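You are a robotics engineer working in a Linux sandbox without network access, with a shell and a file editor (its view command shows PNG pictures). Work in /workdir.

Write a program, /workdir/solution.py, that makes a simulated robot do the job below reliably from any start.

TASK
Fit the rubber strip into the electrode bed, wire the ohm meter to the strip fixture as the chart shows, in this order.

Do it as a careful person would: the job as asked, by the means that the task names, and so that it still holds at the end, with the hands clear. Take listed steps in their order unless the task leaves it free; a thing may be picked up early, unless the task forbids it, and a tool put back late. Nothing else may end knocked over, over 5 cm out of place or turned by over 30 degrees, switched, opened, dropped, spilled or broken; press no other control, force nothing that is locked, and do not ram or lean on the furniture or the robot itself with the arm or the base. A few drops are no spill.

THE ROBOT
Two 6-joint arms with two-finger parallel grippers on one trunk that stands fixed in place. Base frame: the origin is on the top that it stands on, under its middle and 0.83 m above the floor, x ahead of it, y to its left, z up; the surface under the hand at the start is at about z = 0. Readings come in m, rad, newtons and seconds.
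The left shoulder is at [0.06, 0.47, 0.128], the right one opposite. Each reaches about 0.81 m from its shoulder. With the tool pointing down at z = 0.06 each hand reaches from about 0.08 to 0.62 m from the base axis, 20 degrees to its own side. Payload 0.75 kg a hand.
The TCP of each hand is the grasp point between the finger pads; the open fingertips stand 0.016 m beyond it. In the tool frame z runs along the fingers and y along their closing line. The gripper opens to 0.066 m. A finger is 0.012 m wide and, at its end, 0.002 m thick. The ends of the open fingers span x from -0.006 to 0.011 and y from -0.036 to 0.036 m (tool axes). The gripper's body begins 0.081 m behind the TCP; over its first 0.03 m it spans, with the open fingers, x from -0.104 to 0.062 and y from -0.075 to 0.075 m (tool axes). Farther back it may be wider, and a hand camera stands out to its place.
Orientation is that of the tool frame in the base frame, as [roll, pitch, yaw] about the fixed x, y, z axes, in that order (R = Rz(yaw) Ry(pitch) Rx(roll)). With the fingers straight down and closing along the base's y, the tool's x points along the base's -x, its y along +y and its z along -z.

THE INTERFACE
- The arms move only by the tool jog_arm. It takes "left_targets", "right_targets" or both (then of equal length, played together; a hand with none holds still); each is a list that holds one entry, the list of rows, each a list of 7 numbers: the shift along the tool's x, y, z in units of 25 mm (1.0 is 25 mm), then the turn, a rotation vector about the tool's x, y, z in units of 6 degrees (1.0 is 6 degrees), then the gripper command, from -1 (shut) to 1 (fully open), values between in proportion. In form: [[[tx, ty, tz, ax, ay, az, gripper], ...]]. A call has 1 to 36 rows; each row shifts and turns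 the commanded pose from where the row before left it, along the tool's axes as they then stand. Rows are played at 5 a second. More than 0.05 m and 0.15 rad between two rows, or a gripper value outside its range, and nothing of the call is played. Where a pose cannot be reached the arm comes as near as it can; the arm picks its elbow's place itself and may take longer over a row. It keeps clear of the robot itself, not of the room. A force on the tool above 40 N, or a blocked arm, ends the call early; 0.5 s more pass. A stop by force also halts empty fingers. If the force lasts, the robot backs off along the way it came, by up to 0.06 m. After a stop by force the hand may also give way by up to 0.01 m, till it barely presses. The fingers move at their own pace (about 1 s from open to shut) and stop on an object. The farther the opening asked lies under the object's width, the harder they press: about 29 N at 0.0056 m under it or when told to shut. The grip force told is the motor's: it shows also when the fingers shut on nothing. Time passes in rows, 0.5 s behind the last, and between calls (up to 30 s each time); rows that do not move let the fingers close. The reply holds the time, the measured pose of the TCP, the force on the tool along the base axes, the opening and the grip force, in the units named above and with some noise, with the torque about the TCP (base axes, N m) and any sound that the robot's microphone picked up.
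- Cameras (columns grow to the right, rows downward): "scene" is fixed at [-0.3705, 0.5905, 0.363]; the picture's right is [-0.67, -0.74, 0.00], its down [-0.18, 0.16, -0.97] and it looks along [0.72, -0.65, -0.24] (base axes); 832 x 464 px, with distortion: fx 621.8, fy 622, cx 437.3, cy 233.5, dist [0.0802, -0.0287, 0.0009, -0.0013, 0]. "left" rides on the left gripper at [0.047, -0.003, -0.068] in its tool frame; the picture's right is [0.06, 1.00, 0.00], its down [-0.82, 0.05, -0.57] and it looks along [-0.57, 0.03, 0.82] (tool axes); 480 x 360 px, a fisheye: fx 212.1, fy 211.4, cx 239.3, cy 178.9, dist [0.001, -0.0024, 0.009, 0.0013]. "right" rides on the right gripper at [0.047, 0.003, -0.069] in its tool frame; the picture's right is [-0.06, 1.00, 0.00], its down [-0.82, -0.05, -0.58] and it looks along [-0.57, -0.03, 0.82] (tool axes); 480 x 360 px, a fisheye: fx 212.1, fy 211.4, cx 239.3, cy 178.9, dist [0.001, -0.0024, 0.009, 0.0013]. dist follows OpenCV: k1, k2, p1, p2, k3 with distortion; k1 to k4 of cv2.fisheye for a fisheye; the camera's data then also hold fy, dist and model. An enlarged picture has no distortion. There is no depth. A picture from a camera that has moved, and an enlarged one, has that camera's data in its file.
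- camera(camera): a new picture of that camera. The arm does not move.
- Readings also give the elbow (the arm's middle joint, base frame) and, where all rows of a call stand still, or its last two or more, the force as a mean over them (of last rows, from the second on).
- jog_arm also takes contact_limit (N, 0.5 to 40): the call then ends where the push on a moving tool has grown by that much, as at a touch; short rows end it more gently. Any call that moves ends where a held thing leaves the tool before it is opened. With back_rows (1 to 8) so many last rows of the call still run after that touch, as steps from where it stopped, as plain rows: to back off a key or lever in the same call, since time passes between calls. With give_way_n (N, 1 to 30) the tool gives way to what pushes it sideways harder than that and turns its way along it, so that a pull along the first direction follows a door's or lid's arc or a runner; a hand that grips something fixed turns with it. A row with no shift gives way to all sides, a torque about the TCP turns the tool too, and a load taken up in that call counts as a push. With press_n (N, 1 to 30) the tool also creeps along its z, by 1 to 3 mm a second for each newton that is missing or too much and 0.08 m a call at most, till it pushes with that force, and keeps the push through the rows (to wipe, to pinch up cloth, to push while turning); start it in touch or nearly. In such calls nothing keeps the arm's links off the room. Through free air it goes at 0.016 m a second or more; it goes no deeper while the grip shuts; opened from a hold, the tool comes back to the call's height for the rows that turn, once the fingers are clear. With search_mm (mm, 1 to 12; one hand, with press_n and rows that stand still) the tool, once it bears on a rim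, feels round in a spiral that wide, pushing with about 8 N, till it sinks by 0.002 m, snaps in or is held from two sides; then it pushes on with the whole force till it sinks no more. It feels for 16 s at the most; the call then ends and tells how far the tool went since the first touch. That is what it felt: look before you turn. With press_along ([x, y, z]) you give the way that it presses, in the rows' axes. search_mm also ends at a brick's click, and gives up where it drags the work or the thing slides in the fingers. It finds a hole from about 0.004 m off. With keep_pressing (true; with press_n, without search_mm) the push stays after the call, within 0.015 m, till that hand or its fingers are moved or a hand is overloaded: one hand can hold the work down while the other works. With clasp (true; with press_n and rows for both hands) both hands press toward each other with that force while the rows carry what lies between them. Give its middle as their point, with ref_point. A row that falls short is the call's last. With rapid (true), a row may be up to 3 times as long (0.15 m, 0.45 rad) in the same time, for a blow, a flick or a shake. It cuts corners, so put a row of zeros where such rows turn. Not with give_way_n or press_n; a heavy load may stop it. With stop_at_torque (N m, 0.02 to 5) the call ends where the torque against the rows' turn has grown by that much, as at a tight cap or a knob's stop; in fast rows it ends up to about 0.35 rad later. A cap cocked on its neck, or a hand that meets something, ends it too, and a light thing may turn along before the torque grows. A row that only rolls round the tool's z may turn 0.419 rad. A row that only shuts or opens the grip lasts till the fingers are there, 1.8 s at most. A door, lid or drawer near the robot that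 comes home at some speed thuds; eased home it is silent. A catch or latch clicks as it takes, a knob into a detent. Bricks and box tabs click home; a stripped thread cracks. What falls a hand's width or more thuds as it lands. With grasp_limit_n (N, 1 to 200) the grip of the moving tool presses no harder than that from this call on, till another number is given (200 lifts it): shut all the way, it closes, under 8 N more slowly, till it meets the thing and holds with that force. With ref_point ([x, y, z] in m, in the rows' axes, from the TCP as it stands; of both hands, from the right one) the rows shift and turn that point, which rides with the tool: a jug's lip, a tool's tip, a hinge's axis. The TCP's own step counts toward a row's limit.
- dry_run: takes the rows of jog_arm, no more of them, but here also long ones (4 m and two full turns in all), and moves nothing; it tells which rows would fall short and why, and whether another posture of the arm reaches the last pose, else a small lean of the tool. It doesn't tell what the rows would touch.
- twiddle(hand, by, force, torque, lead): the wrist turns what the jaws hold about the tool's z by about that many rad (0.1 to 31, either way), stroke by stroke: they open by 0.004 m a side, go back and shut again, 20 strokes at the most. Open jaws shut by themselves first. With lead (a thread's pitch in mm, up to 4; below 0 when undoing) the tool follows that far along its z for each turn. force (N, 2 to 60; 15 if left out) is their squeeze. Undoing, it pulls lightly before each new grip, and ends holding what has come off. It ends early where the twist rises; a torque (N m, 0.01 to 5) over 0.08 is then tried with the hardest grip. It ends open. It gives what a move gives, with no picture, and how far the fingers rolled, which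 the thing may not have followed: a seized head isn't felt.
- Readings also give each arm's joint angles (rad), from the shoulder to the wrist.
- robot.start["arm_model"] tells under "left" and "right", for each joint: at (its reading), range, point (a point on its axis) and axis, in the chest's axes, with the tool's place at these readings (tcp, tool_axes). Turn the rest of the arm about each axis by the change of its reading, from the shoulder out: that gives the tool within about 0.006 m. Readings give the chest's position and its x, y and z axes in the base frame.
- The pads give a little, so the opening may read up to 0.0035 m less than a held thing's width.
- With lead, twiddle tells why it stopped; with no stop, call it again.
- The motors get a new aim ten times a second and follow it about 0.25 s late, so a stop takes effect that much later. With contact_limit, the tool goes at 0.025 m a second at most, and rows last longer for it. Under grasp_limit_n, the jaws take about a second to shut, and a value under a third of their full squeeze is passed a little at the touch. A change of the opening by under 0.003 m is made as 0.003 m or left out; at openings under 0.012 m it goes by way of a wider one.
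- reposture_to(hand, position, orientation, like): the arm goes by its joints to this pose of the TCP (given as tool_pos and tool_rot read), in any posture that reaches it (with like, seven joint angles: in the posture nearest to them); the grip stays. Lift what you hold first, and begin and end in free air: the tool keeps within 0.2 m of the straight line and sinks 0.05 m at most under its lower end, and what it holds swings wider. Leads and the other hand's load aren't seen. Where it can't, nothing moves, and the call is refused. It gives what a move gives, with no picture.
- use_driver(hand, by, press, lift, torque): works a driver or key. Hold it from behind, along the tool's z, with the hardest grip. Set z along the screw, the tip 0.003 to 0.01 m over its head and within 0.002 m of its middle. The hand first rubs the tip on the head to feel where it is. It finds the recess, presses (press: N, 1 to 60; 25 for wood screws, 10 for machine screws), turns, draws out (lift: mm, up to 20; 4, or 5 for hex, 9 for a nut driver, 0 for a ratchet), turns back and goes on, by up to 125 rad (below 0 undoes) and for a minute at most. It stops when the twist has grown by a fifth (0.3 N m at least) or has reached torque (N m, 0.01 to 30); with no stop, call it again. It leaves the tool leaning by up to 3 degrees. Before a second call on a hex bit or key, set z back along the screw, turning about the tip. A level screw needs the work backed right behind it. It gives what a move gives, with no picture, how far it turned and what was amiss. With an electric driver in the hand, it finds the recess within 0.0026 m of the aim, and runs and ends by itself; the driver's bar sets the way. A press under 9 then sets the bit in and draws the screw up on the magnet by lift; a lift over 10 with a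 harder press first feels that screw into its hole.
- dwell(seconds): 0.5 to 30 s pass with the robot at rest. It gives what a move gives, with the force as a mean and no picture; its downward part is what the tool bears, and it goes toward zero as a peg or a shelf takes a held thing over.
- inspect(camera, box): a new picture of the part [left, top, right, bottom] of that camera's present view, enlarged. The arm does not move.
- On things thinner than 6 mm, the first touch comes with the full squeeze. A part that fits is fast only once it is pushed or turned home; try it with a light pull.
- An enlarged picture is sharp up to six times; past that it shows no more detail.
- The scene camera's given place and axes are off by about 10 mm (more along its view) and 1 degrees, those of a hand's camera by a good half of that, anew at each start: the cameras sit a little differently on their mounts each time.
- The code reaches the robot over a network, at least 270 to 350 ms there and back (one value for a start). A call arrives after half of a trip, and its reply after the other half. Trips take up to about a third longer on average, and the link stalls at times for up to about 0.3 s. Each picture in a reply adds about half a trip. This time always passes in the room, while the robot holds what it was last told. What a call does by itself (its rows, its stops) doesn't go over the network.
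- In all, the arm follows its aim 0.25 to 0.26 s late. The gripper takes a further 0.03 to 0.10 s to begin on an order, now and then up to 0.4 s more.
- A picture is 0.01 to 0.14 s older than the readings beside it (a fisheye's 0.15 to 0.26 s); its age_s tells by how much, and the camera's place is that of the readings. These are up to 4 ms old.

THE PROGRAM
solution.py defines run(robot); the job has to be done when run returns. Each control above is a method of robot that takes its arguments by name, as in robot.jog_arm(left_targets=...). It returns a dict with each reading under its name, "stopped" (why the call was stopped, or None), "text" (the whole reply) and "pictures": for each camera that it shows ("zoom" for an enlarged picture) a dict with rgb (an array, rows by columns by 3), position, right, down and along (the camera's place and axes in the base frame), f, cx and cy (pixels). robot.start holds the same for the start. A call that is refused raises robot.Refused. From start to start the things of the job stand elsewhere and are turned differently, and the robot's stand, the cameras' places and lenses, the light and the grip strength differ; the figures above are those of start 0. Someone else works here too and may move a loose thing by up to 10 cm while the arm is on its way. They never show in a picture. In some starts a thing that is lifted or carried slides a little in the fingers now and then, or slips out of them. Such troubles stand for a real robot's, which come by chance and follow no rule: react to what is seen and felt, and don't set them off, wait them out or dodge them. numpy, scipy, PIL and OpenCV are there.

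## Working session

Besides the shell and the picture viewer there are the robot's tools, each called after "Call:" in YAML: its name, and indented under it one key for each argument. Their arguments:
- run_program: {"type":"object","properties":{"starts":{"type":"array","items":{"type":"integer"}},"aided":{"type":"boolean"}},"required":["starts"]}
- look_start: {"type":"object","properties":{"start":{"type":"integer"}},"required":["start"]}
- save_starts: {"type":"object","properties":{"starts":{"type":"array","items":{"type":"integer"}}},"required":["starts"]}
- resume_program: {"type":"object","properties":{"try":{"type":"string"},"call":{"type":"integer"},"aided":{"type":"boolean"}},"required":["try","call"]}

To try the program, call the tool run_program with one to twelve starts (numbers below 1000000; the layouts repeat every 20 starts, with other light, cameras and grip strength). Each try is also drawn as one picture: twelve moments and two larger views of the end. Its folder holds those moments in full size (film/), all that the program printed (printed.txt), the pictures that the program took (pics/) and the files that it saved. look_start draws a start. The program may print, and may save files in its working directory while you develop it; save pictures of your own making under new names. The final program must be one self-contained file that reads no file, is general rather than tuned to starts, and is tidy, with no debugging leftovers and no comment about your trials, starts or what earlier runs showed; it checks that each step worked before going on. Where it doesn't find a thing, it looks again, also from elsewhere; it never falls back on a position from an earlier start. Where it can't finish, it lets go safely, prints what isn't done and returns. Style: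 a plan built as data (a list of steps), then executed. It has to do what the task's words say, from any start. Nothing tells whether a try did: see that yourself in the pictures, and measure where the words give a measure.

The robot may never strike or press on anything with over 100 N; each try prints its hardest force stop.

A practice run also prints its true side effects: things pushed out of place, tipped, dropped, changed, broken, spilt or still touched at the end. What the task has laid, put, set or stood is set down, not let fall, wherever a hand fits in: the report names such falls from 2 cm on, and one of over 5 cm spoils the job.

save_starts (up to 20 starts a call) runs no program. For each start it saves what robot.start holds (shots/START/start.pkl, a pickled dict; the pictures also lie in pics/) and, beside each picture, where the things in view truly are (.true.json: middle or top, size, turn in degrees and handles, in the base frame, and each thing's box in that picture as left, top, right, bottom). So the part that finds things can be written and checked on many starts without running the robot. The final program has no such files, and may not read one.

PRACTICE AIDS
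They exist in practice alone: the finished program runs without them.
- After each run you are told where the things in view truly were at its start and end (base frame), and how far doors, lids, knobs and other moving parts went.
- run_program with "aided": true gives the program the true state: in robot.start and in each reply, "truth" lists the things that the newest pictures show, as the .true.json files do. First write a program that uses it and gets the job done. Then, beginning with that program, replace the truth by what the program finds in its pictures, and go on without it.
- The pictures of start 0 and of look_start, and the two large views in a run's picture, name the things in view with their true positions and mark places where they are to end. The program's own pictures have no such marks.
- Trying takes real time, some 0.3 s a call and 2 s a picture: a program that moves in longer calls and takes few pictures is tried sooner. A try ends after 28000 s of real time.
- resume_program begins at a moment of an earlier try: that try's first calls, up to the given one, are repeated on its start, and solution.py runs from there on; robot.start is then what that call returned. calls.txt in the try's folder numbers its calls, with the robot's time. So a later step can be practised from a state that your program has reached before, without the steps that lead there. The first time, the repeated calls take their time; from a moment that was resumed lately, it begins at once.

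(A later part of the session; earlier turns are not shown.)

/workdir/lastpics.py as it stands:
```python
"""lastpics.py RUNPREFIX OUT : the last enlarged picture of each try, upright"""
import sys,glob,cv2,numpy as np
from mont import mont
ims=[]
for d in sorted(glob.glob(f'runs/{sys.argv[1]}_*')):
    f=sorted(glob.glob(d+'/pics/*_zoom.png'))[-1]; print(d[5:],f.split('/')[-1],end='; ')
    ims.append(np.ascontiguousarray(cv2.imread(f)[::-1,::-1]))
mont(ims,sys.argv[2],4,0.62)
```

Call:
run_program:
  starts: [1012,1013,1014,1015,1016,1017,1018,1019,1020,1021,1022,1025]

```text
start 1012: the program ran to its end; ended at 428 s after 248 calls; force stops 0; side effects: none; picture: runs/043_start1012/film.png
truly, at the start (base frame, m): rubber strip middle [0.392, -0.256, 0.019], turned -92.0 degrees; electrode bed top [0.387, -0.06, 0.067], turned -90.0 degrees; blue lead middle [0.154, 0.0, 0.011]; blue plug middle [0.129, 0.238, 0.014], turned 6.0 degrees; blue plug middle [0.178, -0.237, 0.014], turned 6.0 degrees; red lead middle [0.185, 0.004, 0.011]; red plug middle [0.161, 0.241, 0.014], turned 6.0 degrees; red plug middle [0.21, -0.234, 0.014], turned 6.0 degrees; green lead middle [0.217, 0.007, 0.011]; green plug middle [0.193, 0.245, 0.014], turned 6.0 degrees; green plug middle [0.242, -0.231, 0.014], turned 6.0 degrees; black lead middle [0.249, 0.01, 0.011]; black plug middle [0.224, 0.248, 0.014], turned 6.0 degrees; black plug middle [0.274, -0.228, 0.014], turned 6.0 degrees; yellow lead middle [0.281, 0.013, 0.011]; yellow plug middle [0.256, 0.251, 0.014], turned 6.0 degrees
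truly, at the end (base frame, m): rubber strip middle [0.388, -0.06, 0.07], turned -89.0 degrees; electrode bed top [0.389, -0.061, 0.067], turned -89.0 degrees; blue lead middle [0.219, 0.031, 0.021]; blue plug middle [0.342, 0.127, 0.032], turned -89.0 degrees; blue plug middle [0.343, -0.061, 0.032], turned 90.0 degrees; red lead middle [0.223, 0.111, 0.018]; red plug middle [0.342, 0.223, 0.032], turned -90.0 degrees; red plug middle [0.342, 0.002, 0.032], turned 91.0 degrees; green lead middle [0.236, 0.013, 0.02]; green plug middle [0.342, 0.159, 0.032], turned -90.0 degrees; green plug middle [0.343, -0.125, 0.032], turned 90.0 degrees; black lead middle [0.242, -0.025, 0.019]; black plug middle [0.342, 0.096, 0.032], turned -90.0 degrees; black plug middle [0.343, -0.094, 0.032], turned 91.0 degrees; yellow lead middle [0.292, 0.065, 0.017]; yellow plug middle [0.342, 0.192, 0.032], turned -90.0 degrees
The strip is in its bed and all five leads are plugged in.

start 1013: the program ran to its end; ended at 404 s after 245 calls; force stops 0; side effects: none; picture: runs/043_start1013/film.png
truly, at the start (base frame, m): rubber strip middle [0.286, -0.339, 0.019], turned -86.0 degrees; electrode bed top [0.337, -0.11, 0.067], turned -90.0 degrees; blue lead middle [0.1, 0.056, 0.011]; blue plug middle [0.103, 0.295, 0.014], turned -1.0 degrees; blue plug middle [0.098, -0.183, 0.014], turned -1.0 degrees; red lead middle [0.132, 0.056, 0.011]; red plug middle [0.135, 0.295, 0.014], turned -1.0 degrees; red plug middle [0.13, -0.183, 0.014], turned -1.0 degrees; green lead middle [0.164, 0.055, 0.011]; green plug middle [0.167, 0.294, 0.014], turned -1.0 degrees; green plug middle [0.162, -0.184, 0.014], turned -1.0 degrees; black lead middle [0.196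, 0.055, 0.011]; black plug middle [0.199, 0.294, 0.014], turned -1.0 degrees; black plug middle [0.194, -0.184, 0.014], turned -1.0 degrees; yellow lead middle [0.228, 0.055, 0.011]; yellow plug middle [0.231, 0.294, 0.014], turned -1.0 degrees
truly, at the end (base frame, m): rubber strip middle [0.338, -0.11, 0.07], turned -89.0 degrees; electrode bed top [0.339, -0.111, 0.067], turned -89.0 degrees; blue lead middle [0.169, -0.018, 0.023]; blue plug middle [0.292, 0.079, 0.032], turned -90.0 degrees; blue plug middle [0.293, -0.112, 0.032], turned 91.0 degrees; red lead middle [0.174, 0.061, 0.02]; red plug middle [0.293, 0.175, 0.032], turned -91.0 degrees; red plug middle [0.292, -0.047, 0.032], turned 91.0 degrees; green lead middle [0.185, -0.035, 0.021]; green plug middle [0.292, 0.111, 0.032], turned -90.0 degrees; green plug middle [0.294, -0.175, 0.032], turned 90.0 degrees; black lead middle [0.177, -0.052, 0.019]; black plug middle [0.292, 0.047, 0.032], turned -91.0 degrees; black plug middle [0.294, -0.144, 0.032], turned 91.0 degrees; yellow lead middle [0.183, 0.012, 0.018]; yellow plug middle [0.292, 0.143, 0.032], turned -91.0 degrees
The strip is in its bed and all five leads are plugged in.

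start 1014: the program ran to its end; ended at 434 s after 266 calls; force stops 0; side effects: none; picture: runs/043_start1014/film.png
truly, at the start (base frame, m): rubber strip middle [0.359, -0.191, 0.019], turned -98.0 degrees; electrode bed top [0.337, -0.01, 0.067], turned -90.0 degrees; blue lead middle [0.116, -0.005, 0.011]; blue plug middle [0.109, 0.234, 0.014], turned 2.0 degrees; blue plug middle [0.123, -0.244, 0.014], turned 2.0 degrees; red lead middle [0.148, -0.004, 0.011]; red plug middle [0.141, 0.235, 0.014], turned 2.0 degrees; red plug middle [0.155, -0.243, 0.014], turned 2.0 degrees; green lead middle [0.18, -0.003, 0.011]; green plug middle [0.173, 0.236, 0.014], turned 2.0 degrees; green plug middle [0.187, -0.242, 0.014], turned 2.0 degrees; black lead middle [0.212, -0.002, 0.011]; black plug middle [0.205, 0.237, 0.014], turned 2.0 degrees; black plug middle [0.219, -0.241, 0.014], turned 2.0 degrees; yellow lead middle [0.244, -0.001, 0.011]; yellow plug middle [0.237, 0.238, 0.014], turned 2.0 degrees
truly, at the end (base frame, m): rubber strip middle [0.337, -0.009, 0.07], turned -90.0 degrees; electrode bed top [0.338, -0.01, 0.067], turned -90.0 degrees; blue lead middle [0.169, 0.077, 0.023]; blue plug middle [0.292, 0.178, 0.032], turned -90.0 degrees; blue plug middle [0.292, -0.01, 0.032], turned 90.0 degrees; red lead middle [0.173, 0.161, 0.02]; red plug middle [0.292, 0.274, 0.032], turned -90.0 degrees; red plug middle [0.292, 0.054, 0.032], turned 90.0 degrees; green lead middle [0.184, 0.069, 0.024]; green plug middle [0.292, 0.21, 0.032], turned -90.0 degrees; green plug middle [0.292, -0.074, 0.032], turned 90.0 degrees; black lead middle [0.171, 0.048, 0.019]; black plug middle [0.292, 0.146, 0.032], turned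 -90.0 degrees; black plug middle [0.292, -0.042, 0.032], turned 90.0 degrees; yellow lead middle [0.223, 0.082, 0.019]; yellow plug middle [0.292, 0.242, 0.032], turned -90.0 degrees
The strip is in its bed and all five leads are plugged in.

start 1015: the program ran to its end; ended at 439 s after 259 calls; force stops 0; side effects: none; picture: runs/043_start1015/film.png
truly, at the start (base frame, m): rubber strip middle [0.408, -0.249, 0.019], turned -63.0 degrees; electrode bed top [0.385, -0.056, 0.067], turned -89.0 degrees; blue lead middle [0.136, 0.047, 0.011]; blue plug middle [0.166, 0.284, 0.014], turned -7.0 degrees; blue plug middle [0.105, -0.19, 0.014], turned -7.0 degrees; red lead middle [0.167, 0.043, 0.011]; red plug middle [0.198, 0.28, 0.014], turned -7.0 degrees; red plug middle [0.137, -0.195, 0.014], turned -7.0 degrees; green lead middle [0.199, 0.038, 0.011]; green plug middle [0.23, 0.275, 0.014], turned -7.0 degrees; green plug middle [0.169, -0.199, 0.014], turned -7.0 degrees; black lead middle [0.231, 0.034, 0.011]; black plug middle [0.261, 0.271, 0.014], turned -7.0 degrees; black plug middle [0.2, -0.203, 0.014], turned -7.0 degrees; yellow lead middle [0.263, 0.03, 0.011]; yellow plug middle [0.293, 0.267, 0.014], turned -7.0 degrees
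truly, at the end (base frame, m): rubber strip middle [0.387, -0.055, 0.07], turned -89.0 degrees; electrode bed top [0.387, -0.055, 0.067], turned -89.0 degrees; blue lead middle [0.218, 0.035, 0.023]; blue plug middle [0.341, 0.128, 0.032], turned -90.0 degrees; blue plug middle [0.341, -0.056, 0.032], turned 91.0 degrees; red lead middle [0.221, 0.115, 0.02]; red plug middle [0.341, 0.224, 0.032], turned -90.0 degrees; red plug middle [0.34, 0.009, 0.032], turned 91.0 degrees; green lead middle [0.233, 0.02, 0.022]; green plug middle [0.341, 0.16, 0.032], turned -90.0 degrees; green plug middle [0.342, -0.119, 0.032], turned 90.0 degrees; black lead middle [0.219, 0.007, 0.018]; black plug middle [0.341, 0.096, 0.032], turned -90.0 degrees; black plug middle [0.341, -0.087, 0.032], turned 91.0 degrees; yellow lead middle [0.229, 0.067, 0.019]; yellow plug middle [0.341, 0.192, 0.032], turned -90.0 degrees
The strip is in its bed and all five leads are plugged in.

start 1016: the program ran to its end; ended at 529 s after 303 calls; force stops 0; side effects: none; picture: runs/043_start1016/film.png
truly, at the start (base frame, m): rubber strip middle [0.333, -0.347, 0.019], turned -83.0 degrees; electrode bed top [0.337, -0.11, 0.067], turned -90.0 degrees; blue lead middle [0.12, 0.076, 0.011]; blue plug middle [0.119, 0.315, 0.014], turned 0.0 degrees; blue plug middle [0.122, -0.163, 0.014], turned 0.0 degrees; red lead middle [0.152, 0.076, 0.011]; red plug middle [0.151, 0.315, 0.014], turned 0.0 degrees; red plug middle [0.154, -0.163, 0.014], turned 0.0 degrees; green lead middle [0.184, 0.076, 0.011]; green plug middle [0.183, 0.315, 0.014], turned 0.0 degrees; green plug middle [0.186, -0.163, 0.014], turned 0.0 degrees; black lead middle [0.216,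 0.076, 0.011]; black plug middle [0.215, 0.315, 0.014], turned 0.0 degrees; black plug middle [0.218, -0.163, 0.014], turned 0.0 degrees; yellow lead middle [0.248, 0.076, 0.011]; yellow plug middle [0.247, 0.315, 0.014], turned 0.0 degrees
truly, at the end (base frame, m): rubber strip middle [0.338, -0.108, 0.07], turned -91.0 degrees; electrode bed top [0.339, -0.109, 0.067], turned -91.0 degrees; blue lead middle [0.169, -0.017, 0.02]; blue plug middle [0.292, 0.078, 0.032], turned -90.0 degrees; blue plug middle [0.293, -0.109, 0.032], turned 90.0 degrees; red lead middle [0.184, 0.036, 0.018]; red plug middle [0.292, 0.174, 0.032], turned -90.0 degrees; red plug middle [0.293, -0.045, 0.032], turned 90.0 degrees; green lead middle [0.184, -0.032, 0.02]; green plug middle [0.292, 0.11, 0.032], turned -90.0 degrees; green plug middle [0.292, -0.173, 0.032], turned 89.0 degrees; black lead middle [0.202, -0.002, 0.017]; black plug middle [0.292, 0.046, 0.032], turned -90.0 degrees; black plug middle [0.292, -0.141, 0.032], turned 89.0 degrees; yellow lead middle [0.231, 0.018, 0.018]; yellow plug middle [0.292, 0.142, 0.032], turned -90.0 degrees
Setback: not right home: red plug for the fixture
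The strip is in its bed and all five leads are plugged in.

start 1017: the program ran to its end; ended at 500 s after 288 calls; force stops 0; side effects: none; picture: runs/043_start1017/film.png
truly, at the start (base frame, m): rubber strip middle [0.381, -0.306, 0.019], turned -106.0 degrees; electrode bed top [0.387, -0.116, 0.067], turned -94.0 degrees; blue lead middle [0.142, -0.011, 0.011]; blue plug middle [0.13, 0.228, 0.014], turned 3.0 degrees; blue plug middle [0.155, -0.249, 0.014], turned 3.0 degrees; red lead middle [0.174, -0.009, 0.011]; red plug middle [0.162, 0.23, 0.014], turned 3.0 degrees; red plug middle [0.187, -0.248, 0.014], turned 3.0 degrees; green lead middle [0.206, -0.007, 0.011]; green plug middle [0.194, 0.231, 0.014], turned 3.0 degrees; green plug middle [0.219, -0.246, 0.014], turned 3.0 degrees; black lead middle [0.238, -0.006, 0.011]; black plug middle [0.226, 0.233, 0.014], turned 3.0 degrees; black plug middle [0.251, -0.244, 0.014], turned 3.0 degrees; yellow lead middle [0.27, -0.004, 0.011]; yellow plug middle [0.258, 0.235, 0.014], turned 3.0 degrees
truly, at the end (base frame, m): rubber strip middle [0.388, -0.116, 0.07], turned -93.0 degrees; electrode bed top [0.388, -0.116, 0.067], turned -93.0 degrees; blue lead middle [0.219, -0.016, 0.023]; blue plug middle [0.342, 0.078, 0.032], turned -90.0 degrees; blue plug middle [0.342, -0.113, 0.032], turned 86.0 degrees; red lead middle [0.225, 0.063, 0.02]; red plug middle [0.342, 0.174, 0.032], turned -90.0 degrees; red plug middle [0.346, -0.049, 0.032], turned 87.0 degrees; green lead middle [0.232, -0.03, 0.022]; green plug middle [0.342, 0.11, 0.032], turned -90.0 degrees; green plug middle [0.338, -0.177, 0.032], turned 86.0 degrees; black lead middle [0.22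, -0.048, 0.018]; black plug middle [0.342, 0.046, 0.032], turned -90.0 degrees; black plug middle [0.34, -0.145, 0.032], turned 87.0 degrees; yellow lead middle [0.231, 0.014, 0.018]; yellow plug middle [0.342, 0.142, 0.032], turned -90.0 degrees
Setback: not right home: yellow plug for the meter
The strip is in its bed and all five leads are plugged in.

start 1018: the program ran to its end; ended at 418 s after 247 calls; force stops 0; side effects: none; picture: runs/043_start1018/film.png
truly, at the start (base frame, m): rubber strip middle [0.404, -0.395, 0.019], turned -97.0 degrees; electrode bed top [0.387, -0.16, 0.067], turned -90.0 degrees; blue lead middle [0.153, -0.051, 0.011]; blue plug middle [0.132, 0.187, 0.014], turned 5.0 degrees; blue plug middle [0.174, -0.289, 0.014], turned 5.0 degrees; red lead middle [0.185, -0.049, 0.011]; red plug middle [0.164, 0.19, 0.014], turned 5.0 degrees; red plug middle [0.205, -0.287, 0.014], turned 5.0 degrees; green lead middle [0.217, -0.046, 0.011]; green plug middle [0.196, 0.192, 0.014], turned 5.0 degrees; green plug middle [0.237, -0.284, 0.014], turned 5.0 degrees; black lead middle [0.249, -0.043, 0.011]; black plug middle [0.228, 0.195, 0.014], turned 5.0 degrees; black plug middle [0.269, -0.281, 0.014], turned 5.0 degrees; yellow lead middle [0.281, -0.04, 0.011]; yellow plug middle [0.26, 0.198, 0.014], turned 5.0 degrees
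truly, at the end (base frame, m): rubber strip middle [0.389, -0.16, 0.07], turned -90.0 degrees; electrode bed top [0.389, -0.16, 0.067], turned -89.0 degrees; blue lead middle [0.219, -0.067, 0.022]; blue plug middle [0.341, 0.028, 0.032], turned -90.0 degrees; blue plug middle [0.343, -0.161, 0.032], turned 90.0 degrees; red lead middle [0.223, 0.012, 0.02]; red plug middle [0.342, 0.124, 0.032], turned -90.0 degrees; red plug middle [0.343, -0.097, 0.032], turned 91.0 degrees; green lead middle [0.235, -0.084, 0.02]; green plug middle [0.341, 0.06, 0.032], turned -90.0 degrees; green plug middle [0.344, -0.225, 0.032], turned 90.0 degrees; black lead middle [0.225, -0.094, 0.018]; black plug middle [0.341, -0.004, 0.032], turned -90.0 degrees; black plug middle [0.344, -0.193, 0.032], turned 91.0 degrees; yellow lead middle [0.229, -0.033, 0.018]; yellow plug middle [0.342, 0.092, 0.032], turned -90.0 degrees
The strip is in its bed and all five leads are plugged in.

start 1019: the program ran to its end; ended at 469 s after 277 calls; force stops 0; side effects: none; picture: runs/043_start1019/film.png
truly, at the start (base frame, m): rubber strip middle [0.357, -0.181, 0.019], turned -105.0 degrees; electrode bed top [0.337, 0.04, 0.067], turned -90.0 degrees; blue lead middle [0.109, 0.077, 0.011]; blue plug middle [0.126, 0.315, 0.014], turned -4.0 degrees; blue plug middle [0.092, -0.162, 0.014], turned -4.0 degrees; red lead middle [0.141, 0.074, 0.011]; red plug middle [0.158, 0.313, 0.014], turned -4.0 degrees; red plug middle [0.124, -0.164, 0.014], turned -4.0 degrees; green lead middle [0.173, 0.072, 0.011]; green plug middle [0.19, 0.31, 0.014], turned -4.0 degrees; green plug middle [0.156, -0.166, 0.014], turned -4.0 degrees; black lead middle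 [0.205, 0.07, 0.011]; black plug middle [0.222, 0.308, 0.014], turned -4.0 degrees; black plug middle [0.188, -0.169, 0.014], turned -4.0 degrees; yellow lead middle [0.237, 0.067, 0.011]; yellow plug middle [0.254, 0.306, 0.014], turned -4.0 degrees
truly, at the end (base frame, m): rubber strip middle [0.338, 0.039, 0.07], turned -89.0 degrees; electrode bed top [0.337, 0.039, 0.067], turned -89.0 degrees; blue lead middle [0.169, 0.127, 0.022]; blue plug middle [0.293, 0.227, 0.032], turned -89.0 degrees; blue plug middle [0.291, 0.039, 0.032], turned 91.0 degrees; red lead middle [0.172, 0.211, 0.02]; red plug middle [0.292, 0.323, 0.032], turned -90.0 degrees; red plug middle [0.29, 0.103, 0.032], turned 91.0 degrees; green lead middle [0.187, 0.122, 0.023]; green plug middle [0.293, 0.259, 0.032], turned -90.0 degrees; green plug middle [0.291, -0.025, 0.032], turned 91.0 degrees; black lead middle [0.171, 0.104, 0.02]; black plug middle [0.293, 0.195, 0.032], turned -90.0 degrees; black plug middle [0.291, 0.007, 0.032], turned 90.0 degrees; yellow lead middle [0.201, 0.141, 0.018]; yellow plug middle [0.292, 0.291, 0.032], turned -90.0 degrees
The strip is in its bed and all five leads are plugged in.

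start 1020: the program ran to its end; ended at 425 s after 258 calls; force stops 0; side effects: none; picture: runs/043_start1020/film.png
truly, at the start (base frame, m): rubber strip middle [0.389, -0.297, 0.019], turned -96.0 degrees; electrode bed top [0.387, -0.06, 0.067], turned -90.0 degrees; blue lead middle [0.146, 0.066, 0.011]; blue plug middle [0.165, 0.304, 0.014], turned -5.0 degrees; blue plug middle [0.127, -0.172, 0.014], turned -5.0 degrees; red lead middle [0.178, 0.064, 0.011]; red plug middle [0.197, 0.302, 0.014], turned -5.0 degrees; red plug middle [0.159, -0.175, 0.014], turned -5.0 degrees; green lead middle [0.21, 0.061, 0.011]; green plug middle [0.228, 0.299, 0.014], turned -5.0 degrees; green plug middle [0.191, -0.177, 0.014], turned -5.0 degrees; black lead middle [0.242, 0.059, 0.011]; black plug middle [0.26, 0.297, 0.014], turned -5.0 degrees; black plug middle [0.223, -0.18, 0.014], turned -5.0 degrees; yellow lead middle [0.273, 0.056, 0.011]; yellow plug middle [0.292, 0.294, 0.014], turned -5.0 degrees
truly, at the end (base frame, m): rubber strip middle [0.387, -0.059, 0.07], turned -90.0 degrees; electrode bed top [0.388, -0.06, 0.067], turned -90.0 degrees; blue lead middle [0.219, 0.034, 0.022]; blue plug middle [0.343, 0.127, 0.032], turned -89.0 degrees; blue plug middle [0.342, -0.059, 0.032], turned 89.0 degrees; red lead middle [0.223, 0.113, 0.02]; red plug middle [0.343, 0.224, 0.032], turned -90.0 degrees; red plug middle [0.342, 0.004, 0.032], turned 90.0 degrees; green lead middle [0.234, 0.016, 0.02]; green plug middle [0.343, 0.159, 0.032], turned -90.0 degrees; green plug middle [0.342, -0.124, 0.032], turned 90.0 degrees; black lead middle [0.225, 0.009, 0.017]; black plug middle [0.343, 0.096, 0.032], turned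 -90.0 degrees; black plug middle [0.342, -0.092, 0.032], turned 90.0 degrees; yellow lead middle [0.229, 0.066, 0.018]; yellow plug middle [0.343, 0.192, 0.032], turned -90.0 degrees
The strip is in its bed and all five leads are plugged in.

start 1021: the program ran to its end; ended at 446 s after 267 calls; force stops 0; side effects: none; picture: runs/043_start1021/film.png
truly, at the start (base frame, m): rubber strip middle [0.321, -0.347, 0.019], turned -102.0 degrees; electrode bed top [0.337, -0.11, 0.067], turned -90.0 degrees; blue lead middle [0.114, 0.076, 0.011]; blue plug middle [0.133, 0.315, 0.014], turned -5.0 degrees; blue plug middle [0.095, -0.162, 0.014], turned -5.0 degrees; red lead middle [0.146, 0.074, 0.011]; red plug middle [0.165, 0.312, 0.014], turned -5.0 degrees; red plug middle [0.127, -0.164, 0.014], turned -5.0 degrees; green lead middle [0.178, 0.071, 0.011]; green plug middle [0.197, 0.31, 0.014], turned -5.0 degrees; green plug middle [0.159, -0.167, 0.014], turned -5.0 degrees; black lead middle [0.21, 0.069, 0.011]; black plug middle [0.229, 0.307, 0.014], turned -5.0 degrees; black plug middle [0.191, -0.17, 0.014], turned -5.0 degrees; yellow lead middle [0.242, 0.066, 0.011]; yellow plug middle [0.261, 0.304, 0.014], turned -5.0 degrees
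truly, at the end (base frame, m): rubber strip middle [0.338, -0.109, 0.07], turned -90.0 degrees; electrode bed top [0.338, -0.11, 0.067], turned -90.0 degrees; blue lead middle [0.169, -0.016, 0.02]; blue plug middle [0.292, 0.077, 0.032], turned -90.0 degrees; blue plug middle [0.292, -0.11, 0.032], turned 90.0 degrees; red lead middle [0.173, 0.062, 0.019]; red plug middle [0.291, 0.173, 0.032], turned -89.0 degrees; red plug middle [0.292, -0.046, 0.032], turned 90.0 degrees; green lead middle [0.184, -0.034, 0.018]; green plug middle [0.292, 0.109, 0.032], turned -89.0 degrees; green plug middle [0.292, -0.174, 0.032], turned 90.0 degrees; black lead middle [0.206, -0.006, 0.018]; black plug middle [0.292, 0.045, 0.032], turned -90.0 degrees; black plug middle [0.292, -0.142, 0.032], turned 90.0 degrees; yellow lead middle [0.244, 0.026, 0.018]; yellow plug middle [0.292, 0.141, 0.032], turned -90.0 degrees
The strip is in its bed and all five leads are plugged in.

start 1022: the program ran to its end; ended at 424 s after 254 calls; force stops 0; side effects: none; picture: runs/043_start1022/film.png
truly, at the start (base frame, m): rubber strip middle [0.401, -0.288, 0.019], turned -85.0 degrees; electrode bed top [0.387, -0.11, 0.067], turned -90.0 degrees; blue lead middle [0.145, 0.021, 0.011]; blue plug middle [0.11, 0.257, 0.014], turned 8.0 degrees; blue plug middle [0.18, -0.215, 0.014], turned 8.0 degrees; red lead middle [0.177, 0.026, 0.011]; red plug middle [0.141, 0.262, 0.014], turned 8.0 degrees; red plug middle [0.212, -0.211, 0.014], turned 8.0 degrees; green lead middle [0.208, 0.03, 0.011]; green plug middle [0.173, 0.267, 0.014], turned 8.0 degrees; green plug middle [0.243, -0.206, 0.014], turned 8.0 degrees; black lead middle [0.24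, 0.035, 0.011]; black plug middle [0.205, 0.271, 0.014], turned 8.0 degrees; black plug middle [0.275, -0.201, 0.014], turned 8.0 degrees; yellow lead middle [0.271, 0.04, 0.011]; yellow plug middle [0.236, 0.276, 0.014], turned 8.0 degrees
truly, at the end (base frame, m): rubber strip middle [0.387, -0.109, 0.07], turned -90.0 degrees; electrode bed top [0.388, -0.11, 0.067], turned -90.0 degrees; blue lead middle [0.218, -0.016, 0.023]; blue plug middle [0.342, 0.077, 0.032], turned -90.0 degrees; blue plug middle [0.342, -0.11, 0.032], turned 90.0 degrees; red lead middle [0.223, 0.06, 0.02]; red plug middle [0.342, 0.173, 0.032], turned -90.0 degrees; red plug middle [0.342, -0.046, 0.032], turned 90.0 degrees; green lead middle [0.232, -0.033, 0.021]; green plug middle [0.342, 0.109, 0.032], turned -89.0 degrees; green plug middle [0.342, -0.174, 0.032], turned 90.0 degrees; black lead middle [0.226, -0.048, 0.02]; black plug middle [0.342, 0.045, 0.032], turned -90.0 degrees; black plug middle [0.342, -0.142, 0.032], turned 90.0 degrees; yellow lead middle [0.233, 0.014, 0.019]; yellow plug middle [0.342, 0.141, 0.032], turned -90.0 degrees
The strip is in its bed and all five leads are plugged in.

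start 1025: the program ran to its end; ended at 415 s after 246 calls; force stops 0; side effects: none; picture: runs/043_start1025/film.png
truly, at the start (base frame, m): rubber strip middle [0.396, -0.38, 0.019], turned -99.0 degrees; electrode bed top [0.387, -0.16, 0.067], turned -90.0 degrees; blue lead middle [0.159, 0.027, 0.011]; blue plug middle [0.172, 0.266, 0.014], turned -3.0 degrees; blue plug middle [0.146, -0.211, 0.014], turned -3.0 degrees; red lead middle [0.191, 0.025, 0.011]; red plug middle [0.204, 0.264, 0.014], turned -3.0 degrees; red plug middle [0.177, -0.213, 0.014], turned -3.0 degrees; green lead middle [0.223, 0.024, 0.011]; green plug middle [0.236, 0.262, 0.014], turned -3.0 degrees; green plug middle [0.209, -0.215, 0.014], turned -3.0 degrees; black lead middle [0.255, 0.022, 0.011]; black plug middle [0.268, 0.26, 0.014], turned -3.0 degrees; black plug middle [0.241, -0.217, 0.014], turned -3.0 degrees; yellow lead middle [0.287, 0.02, 0.011]; yellow plug middle [0.3, 0.259, 0.014], turned -3.0 degrees
truly, at the end (base frame, m): rubber strip middle [0.389, -0.16, 0.07], turned -89.0 degrees; electrode bed top [0.39, -0.161, 0.067], turned -89.0 degrees; blue lead middle [0.22, -0.068, 0.021]; blue plug middle [0.341, 0.028, 0.032], turned -90.0 degrees; blue plug middle [0.344, -0.161, 0.032], turned 91.0 degrees; red lead middle [0.224, 0.012, 0.019]; red plug middle [0.342, 0.124, 0.032], turned -90.0 degrees; red plug middle [0.344, -0.097, 0.032], turned 91.0 degrees; green lead middle [0.236, -0.085, 0.018]; green plug middle [0.342, 0.06, 0.032], turned -90.0 degrees; green plug middle [0.344, -0.225, 0.032], turned 90.0 degrees; black lead middle [0.266, -0.051, 0.02]; black plug middle [0.341, -0.004, 0.032],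 turned -90.0 degrees; black plug middle [0.345, -0.193, 0.032], turned 91.0 degrees; yellow lead middle [0.273, -0.04, 0.016]; yellow plug middle [0.342, 0.092, 0.032], turned -90.0 degrees
The strip is in its bed and all five leads are plugged in.
```

```bash
cd /workdir && python3 lastpics.py 043 v/x43.png; md5sum solution.py main.py bak/11/solution.py runs/042_start1000/solution.py runs/043_start1025/solution.py; grep -n -i "open(\|pickle\|truth\|import \|start [0-9]\|trial\|debug" solution.py
```

```text
043_start1012 286_zoom.png; 043_start1013 283_zoom.png; 043_start1014 305_zoom.png; 043_start1015 296_zoom.png; 043_start1016 345_zoom.png; 043_start1017 330_zoom.png; 043_start1018 284_zoom.png; 043_start1019 317_zoom.png; 043_start1020 296_zoom.png; 043_start1021 306_zoom.png; 043_start1022 293_zoom.png; 043_start1025 285_zoom.png; 9adbeb82bbd47fb86aac4c81f1c24080  solution.py
9adbeb82bbd47fb86aac4c81f1c24080  main.py
9adbeb82bbd47fb86aac4c81f1c24080  bak/11/solution.py
9adbeb82bbd47fb86aac4c81f1c24080  runs/042_start1000/solution.py
9adbeb82bbd47fb86aac4c81f1c24080  runs/043_start1025/solution.py
6:from collections import namedtuple
7:from copy import copy
8:from itertools import combinations, permutations, product
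10:import cv2
11:import numpy as np
12:from scipy.optimize import linear_sum_assignment
13:from scipy.spatial.transform import Rotation
```

View /workdir/v/x43.png

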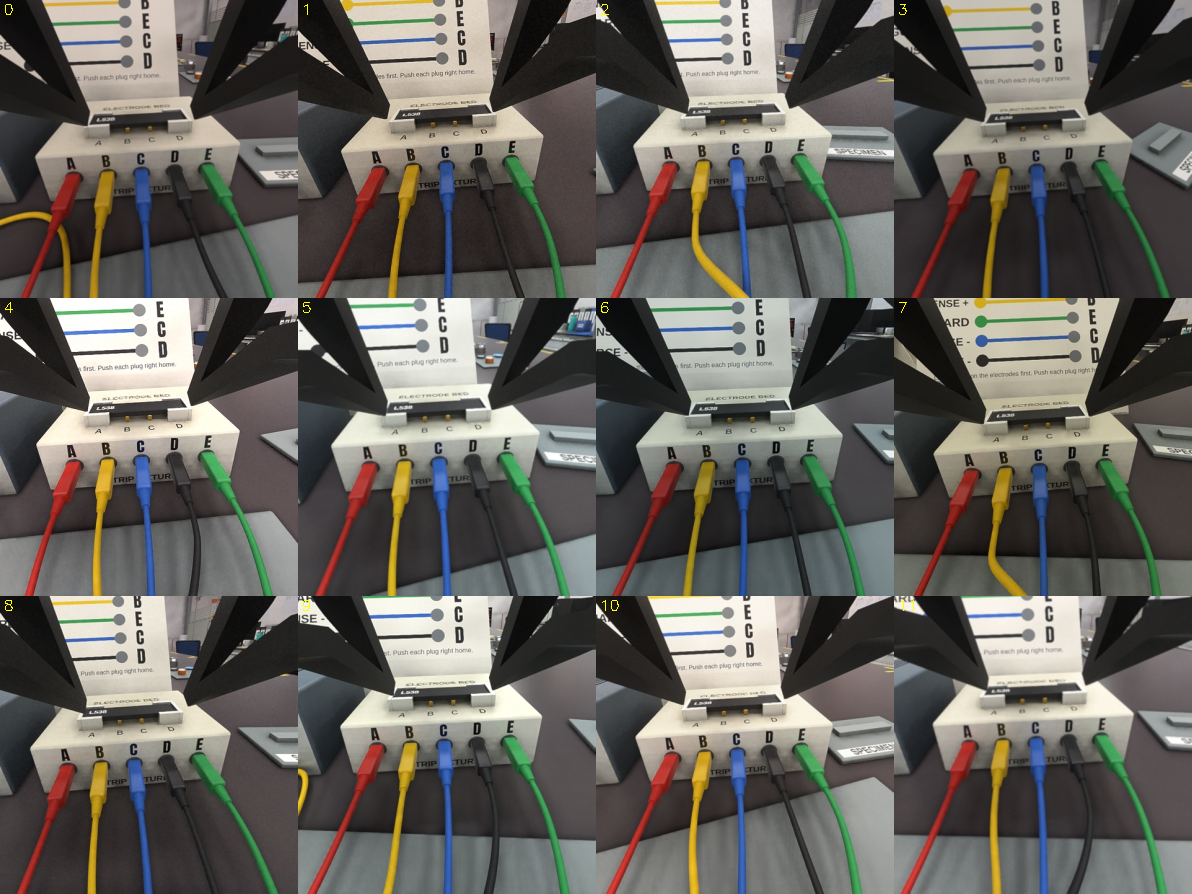

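View /workdir/runs/043_start1016/film.png

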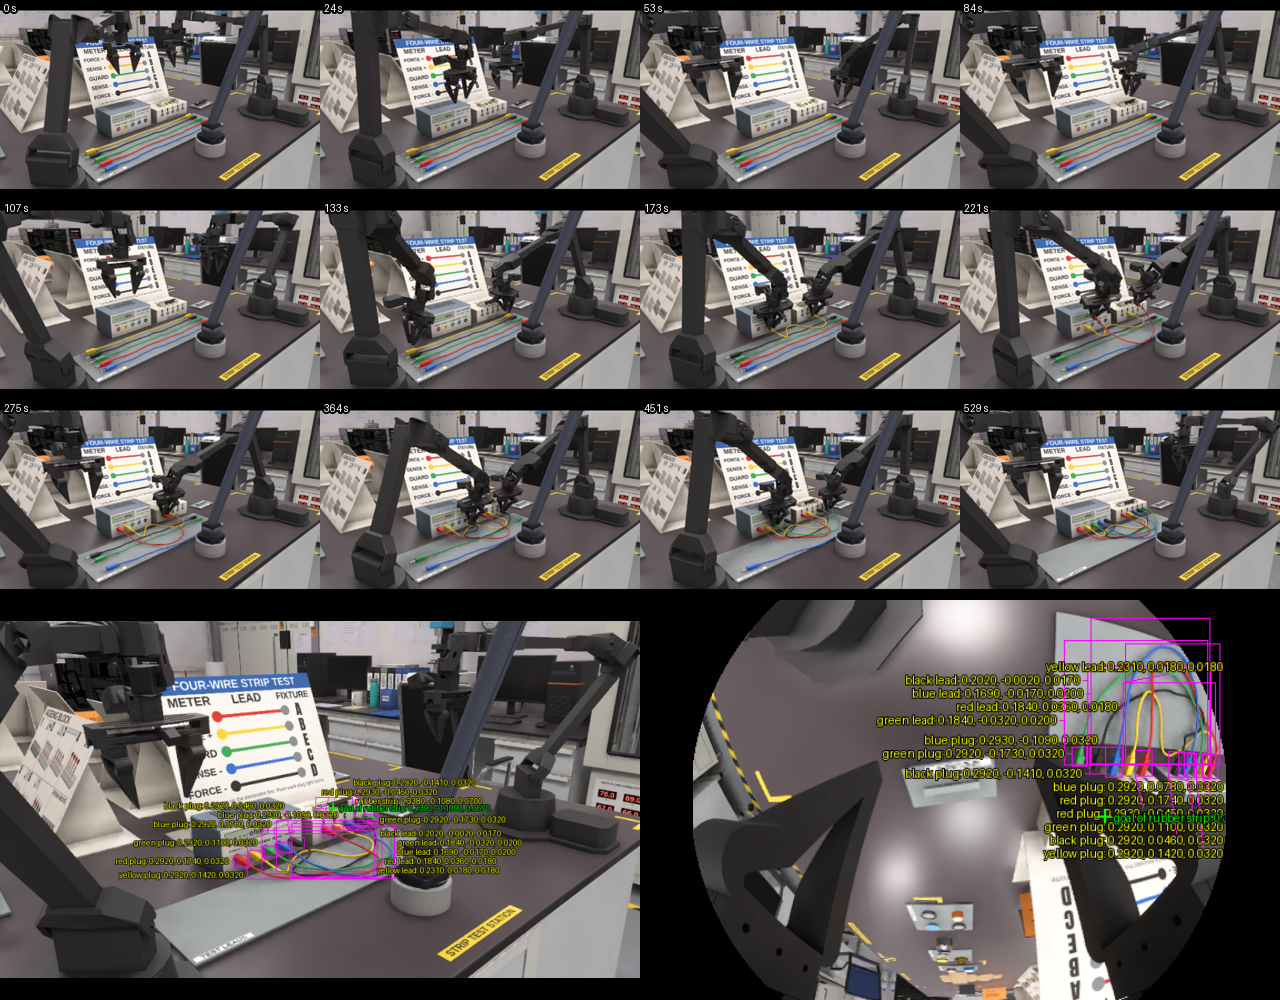

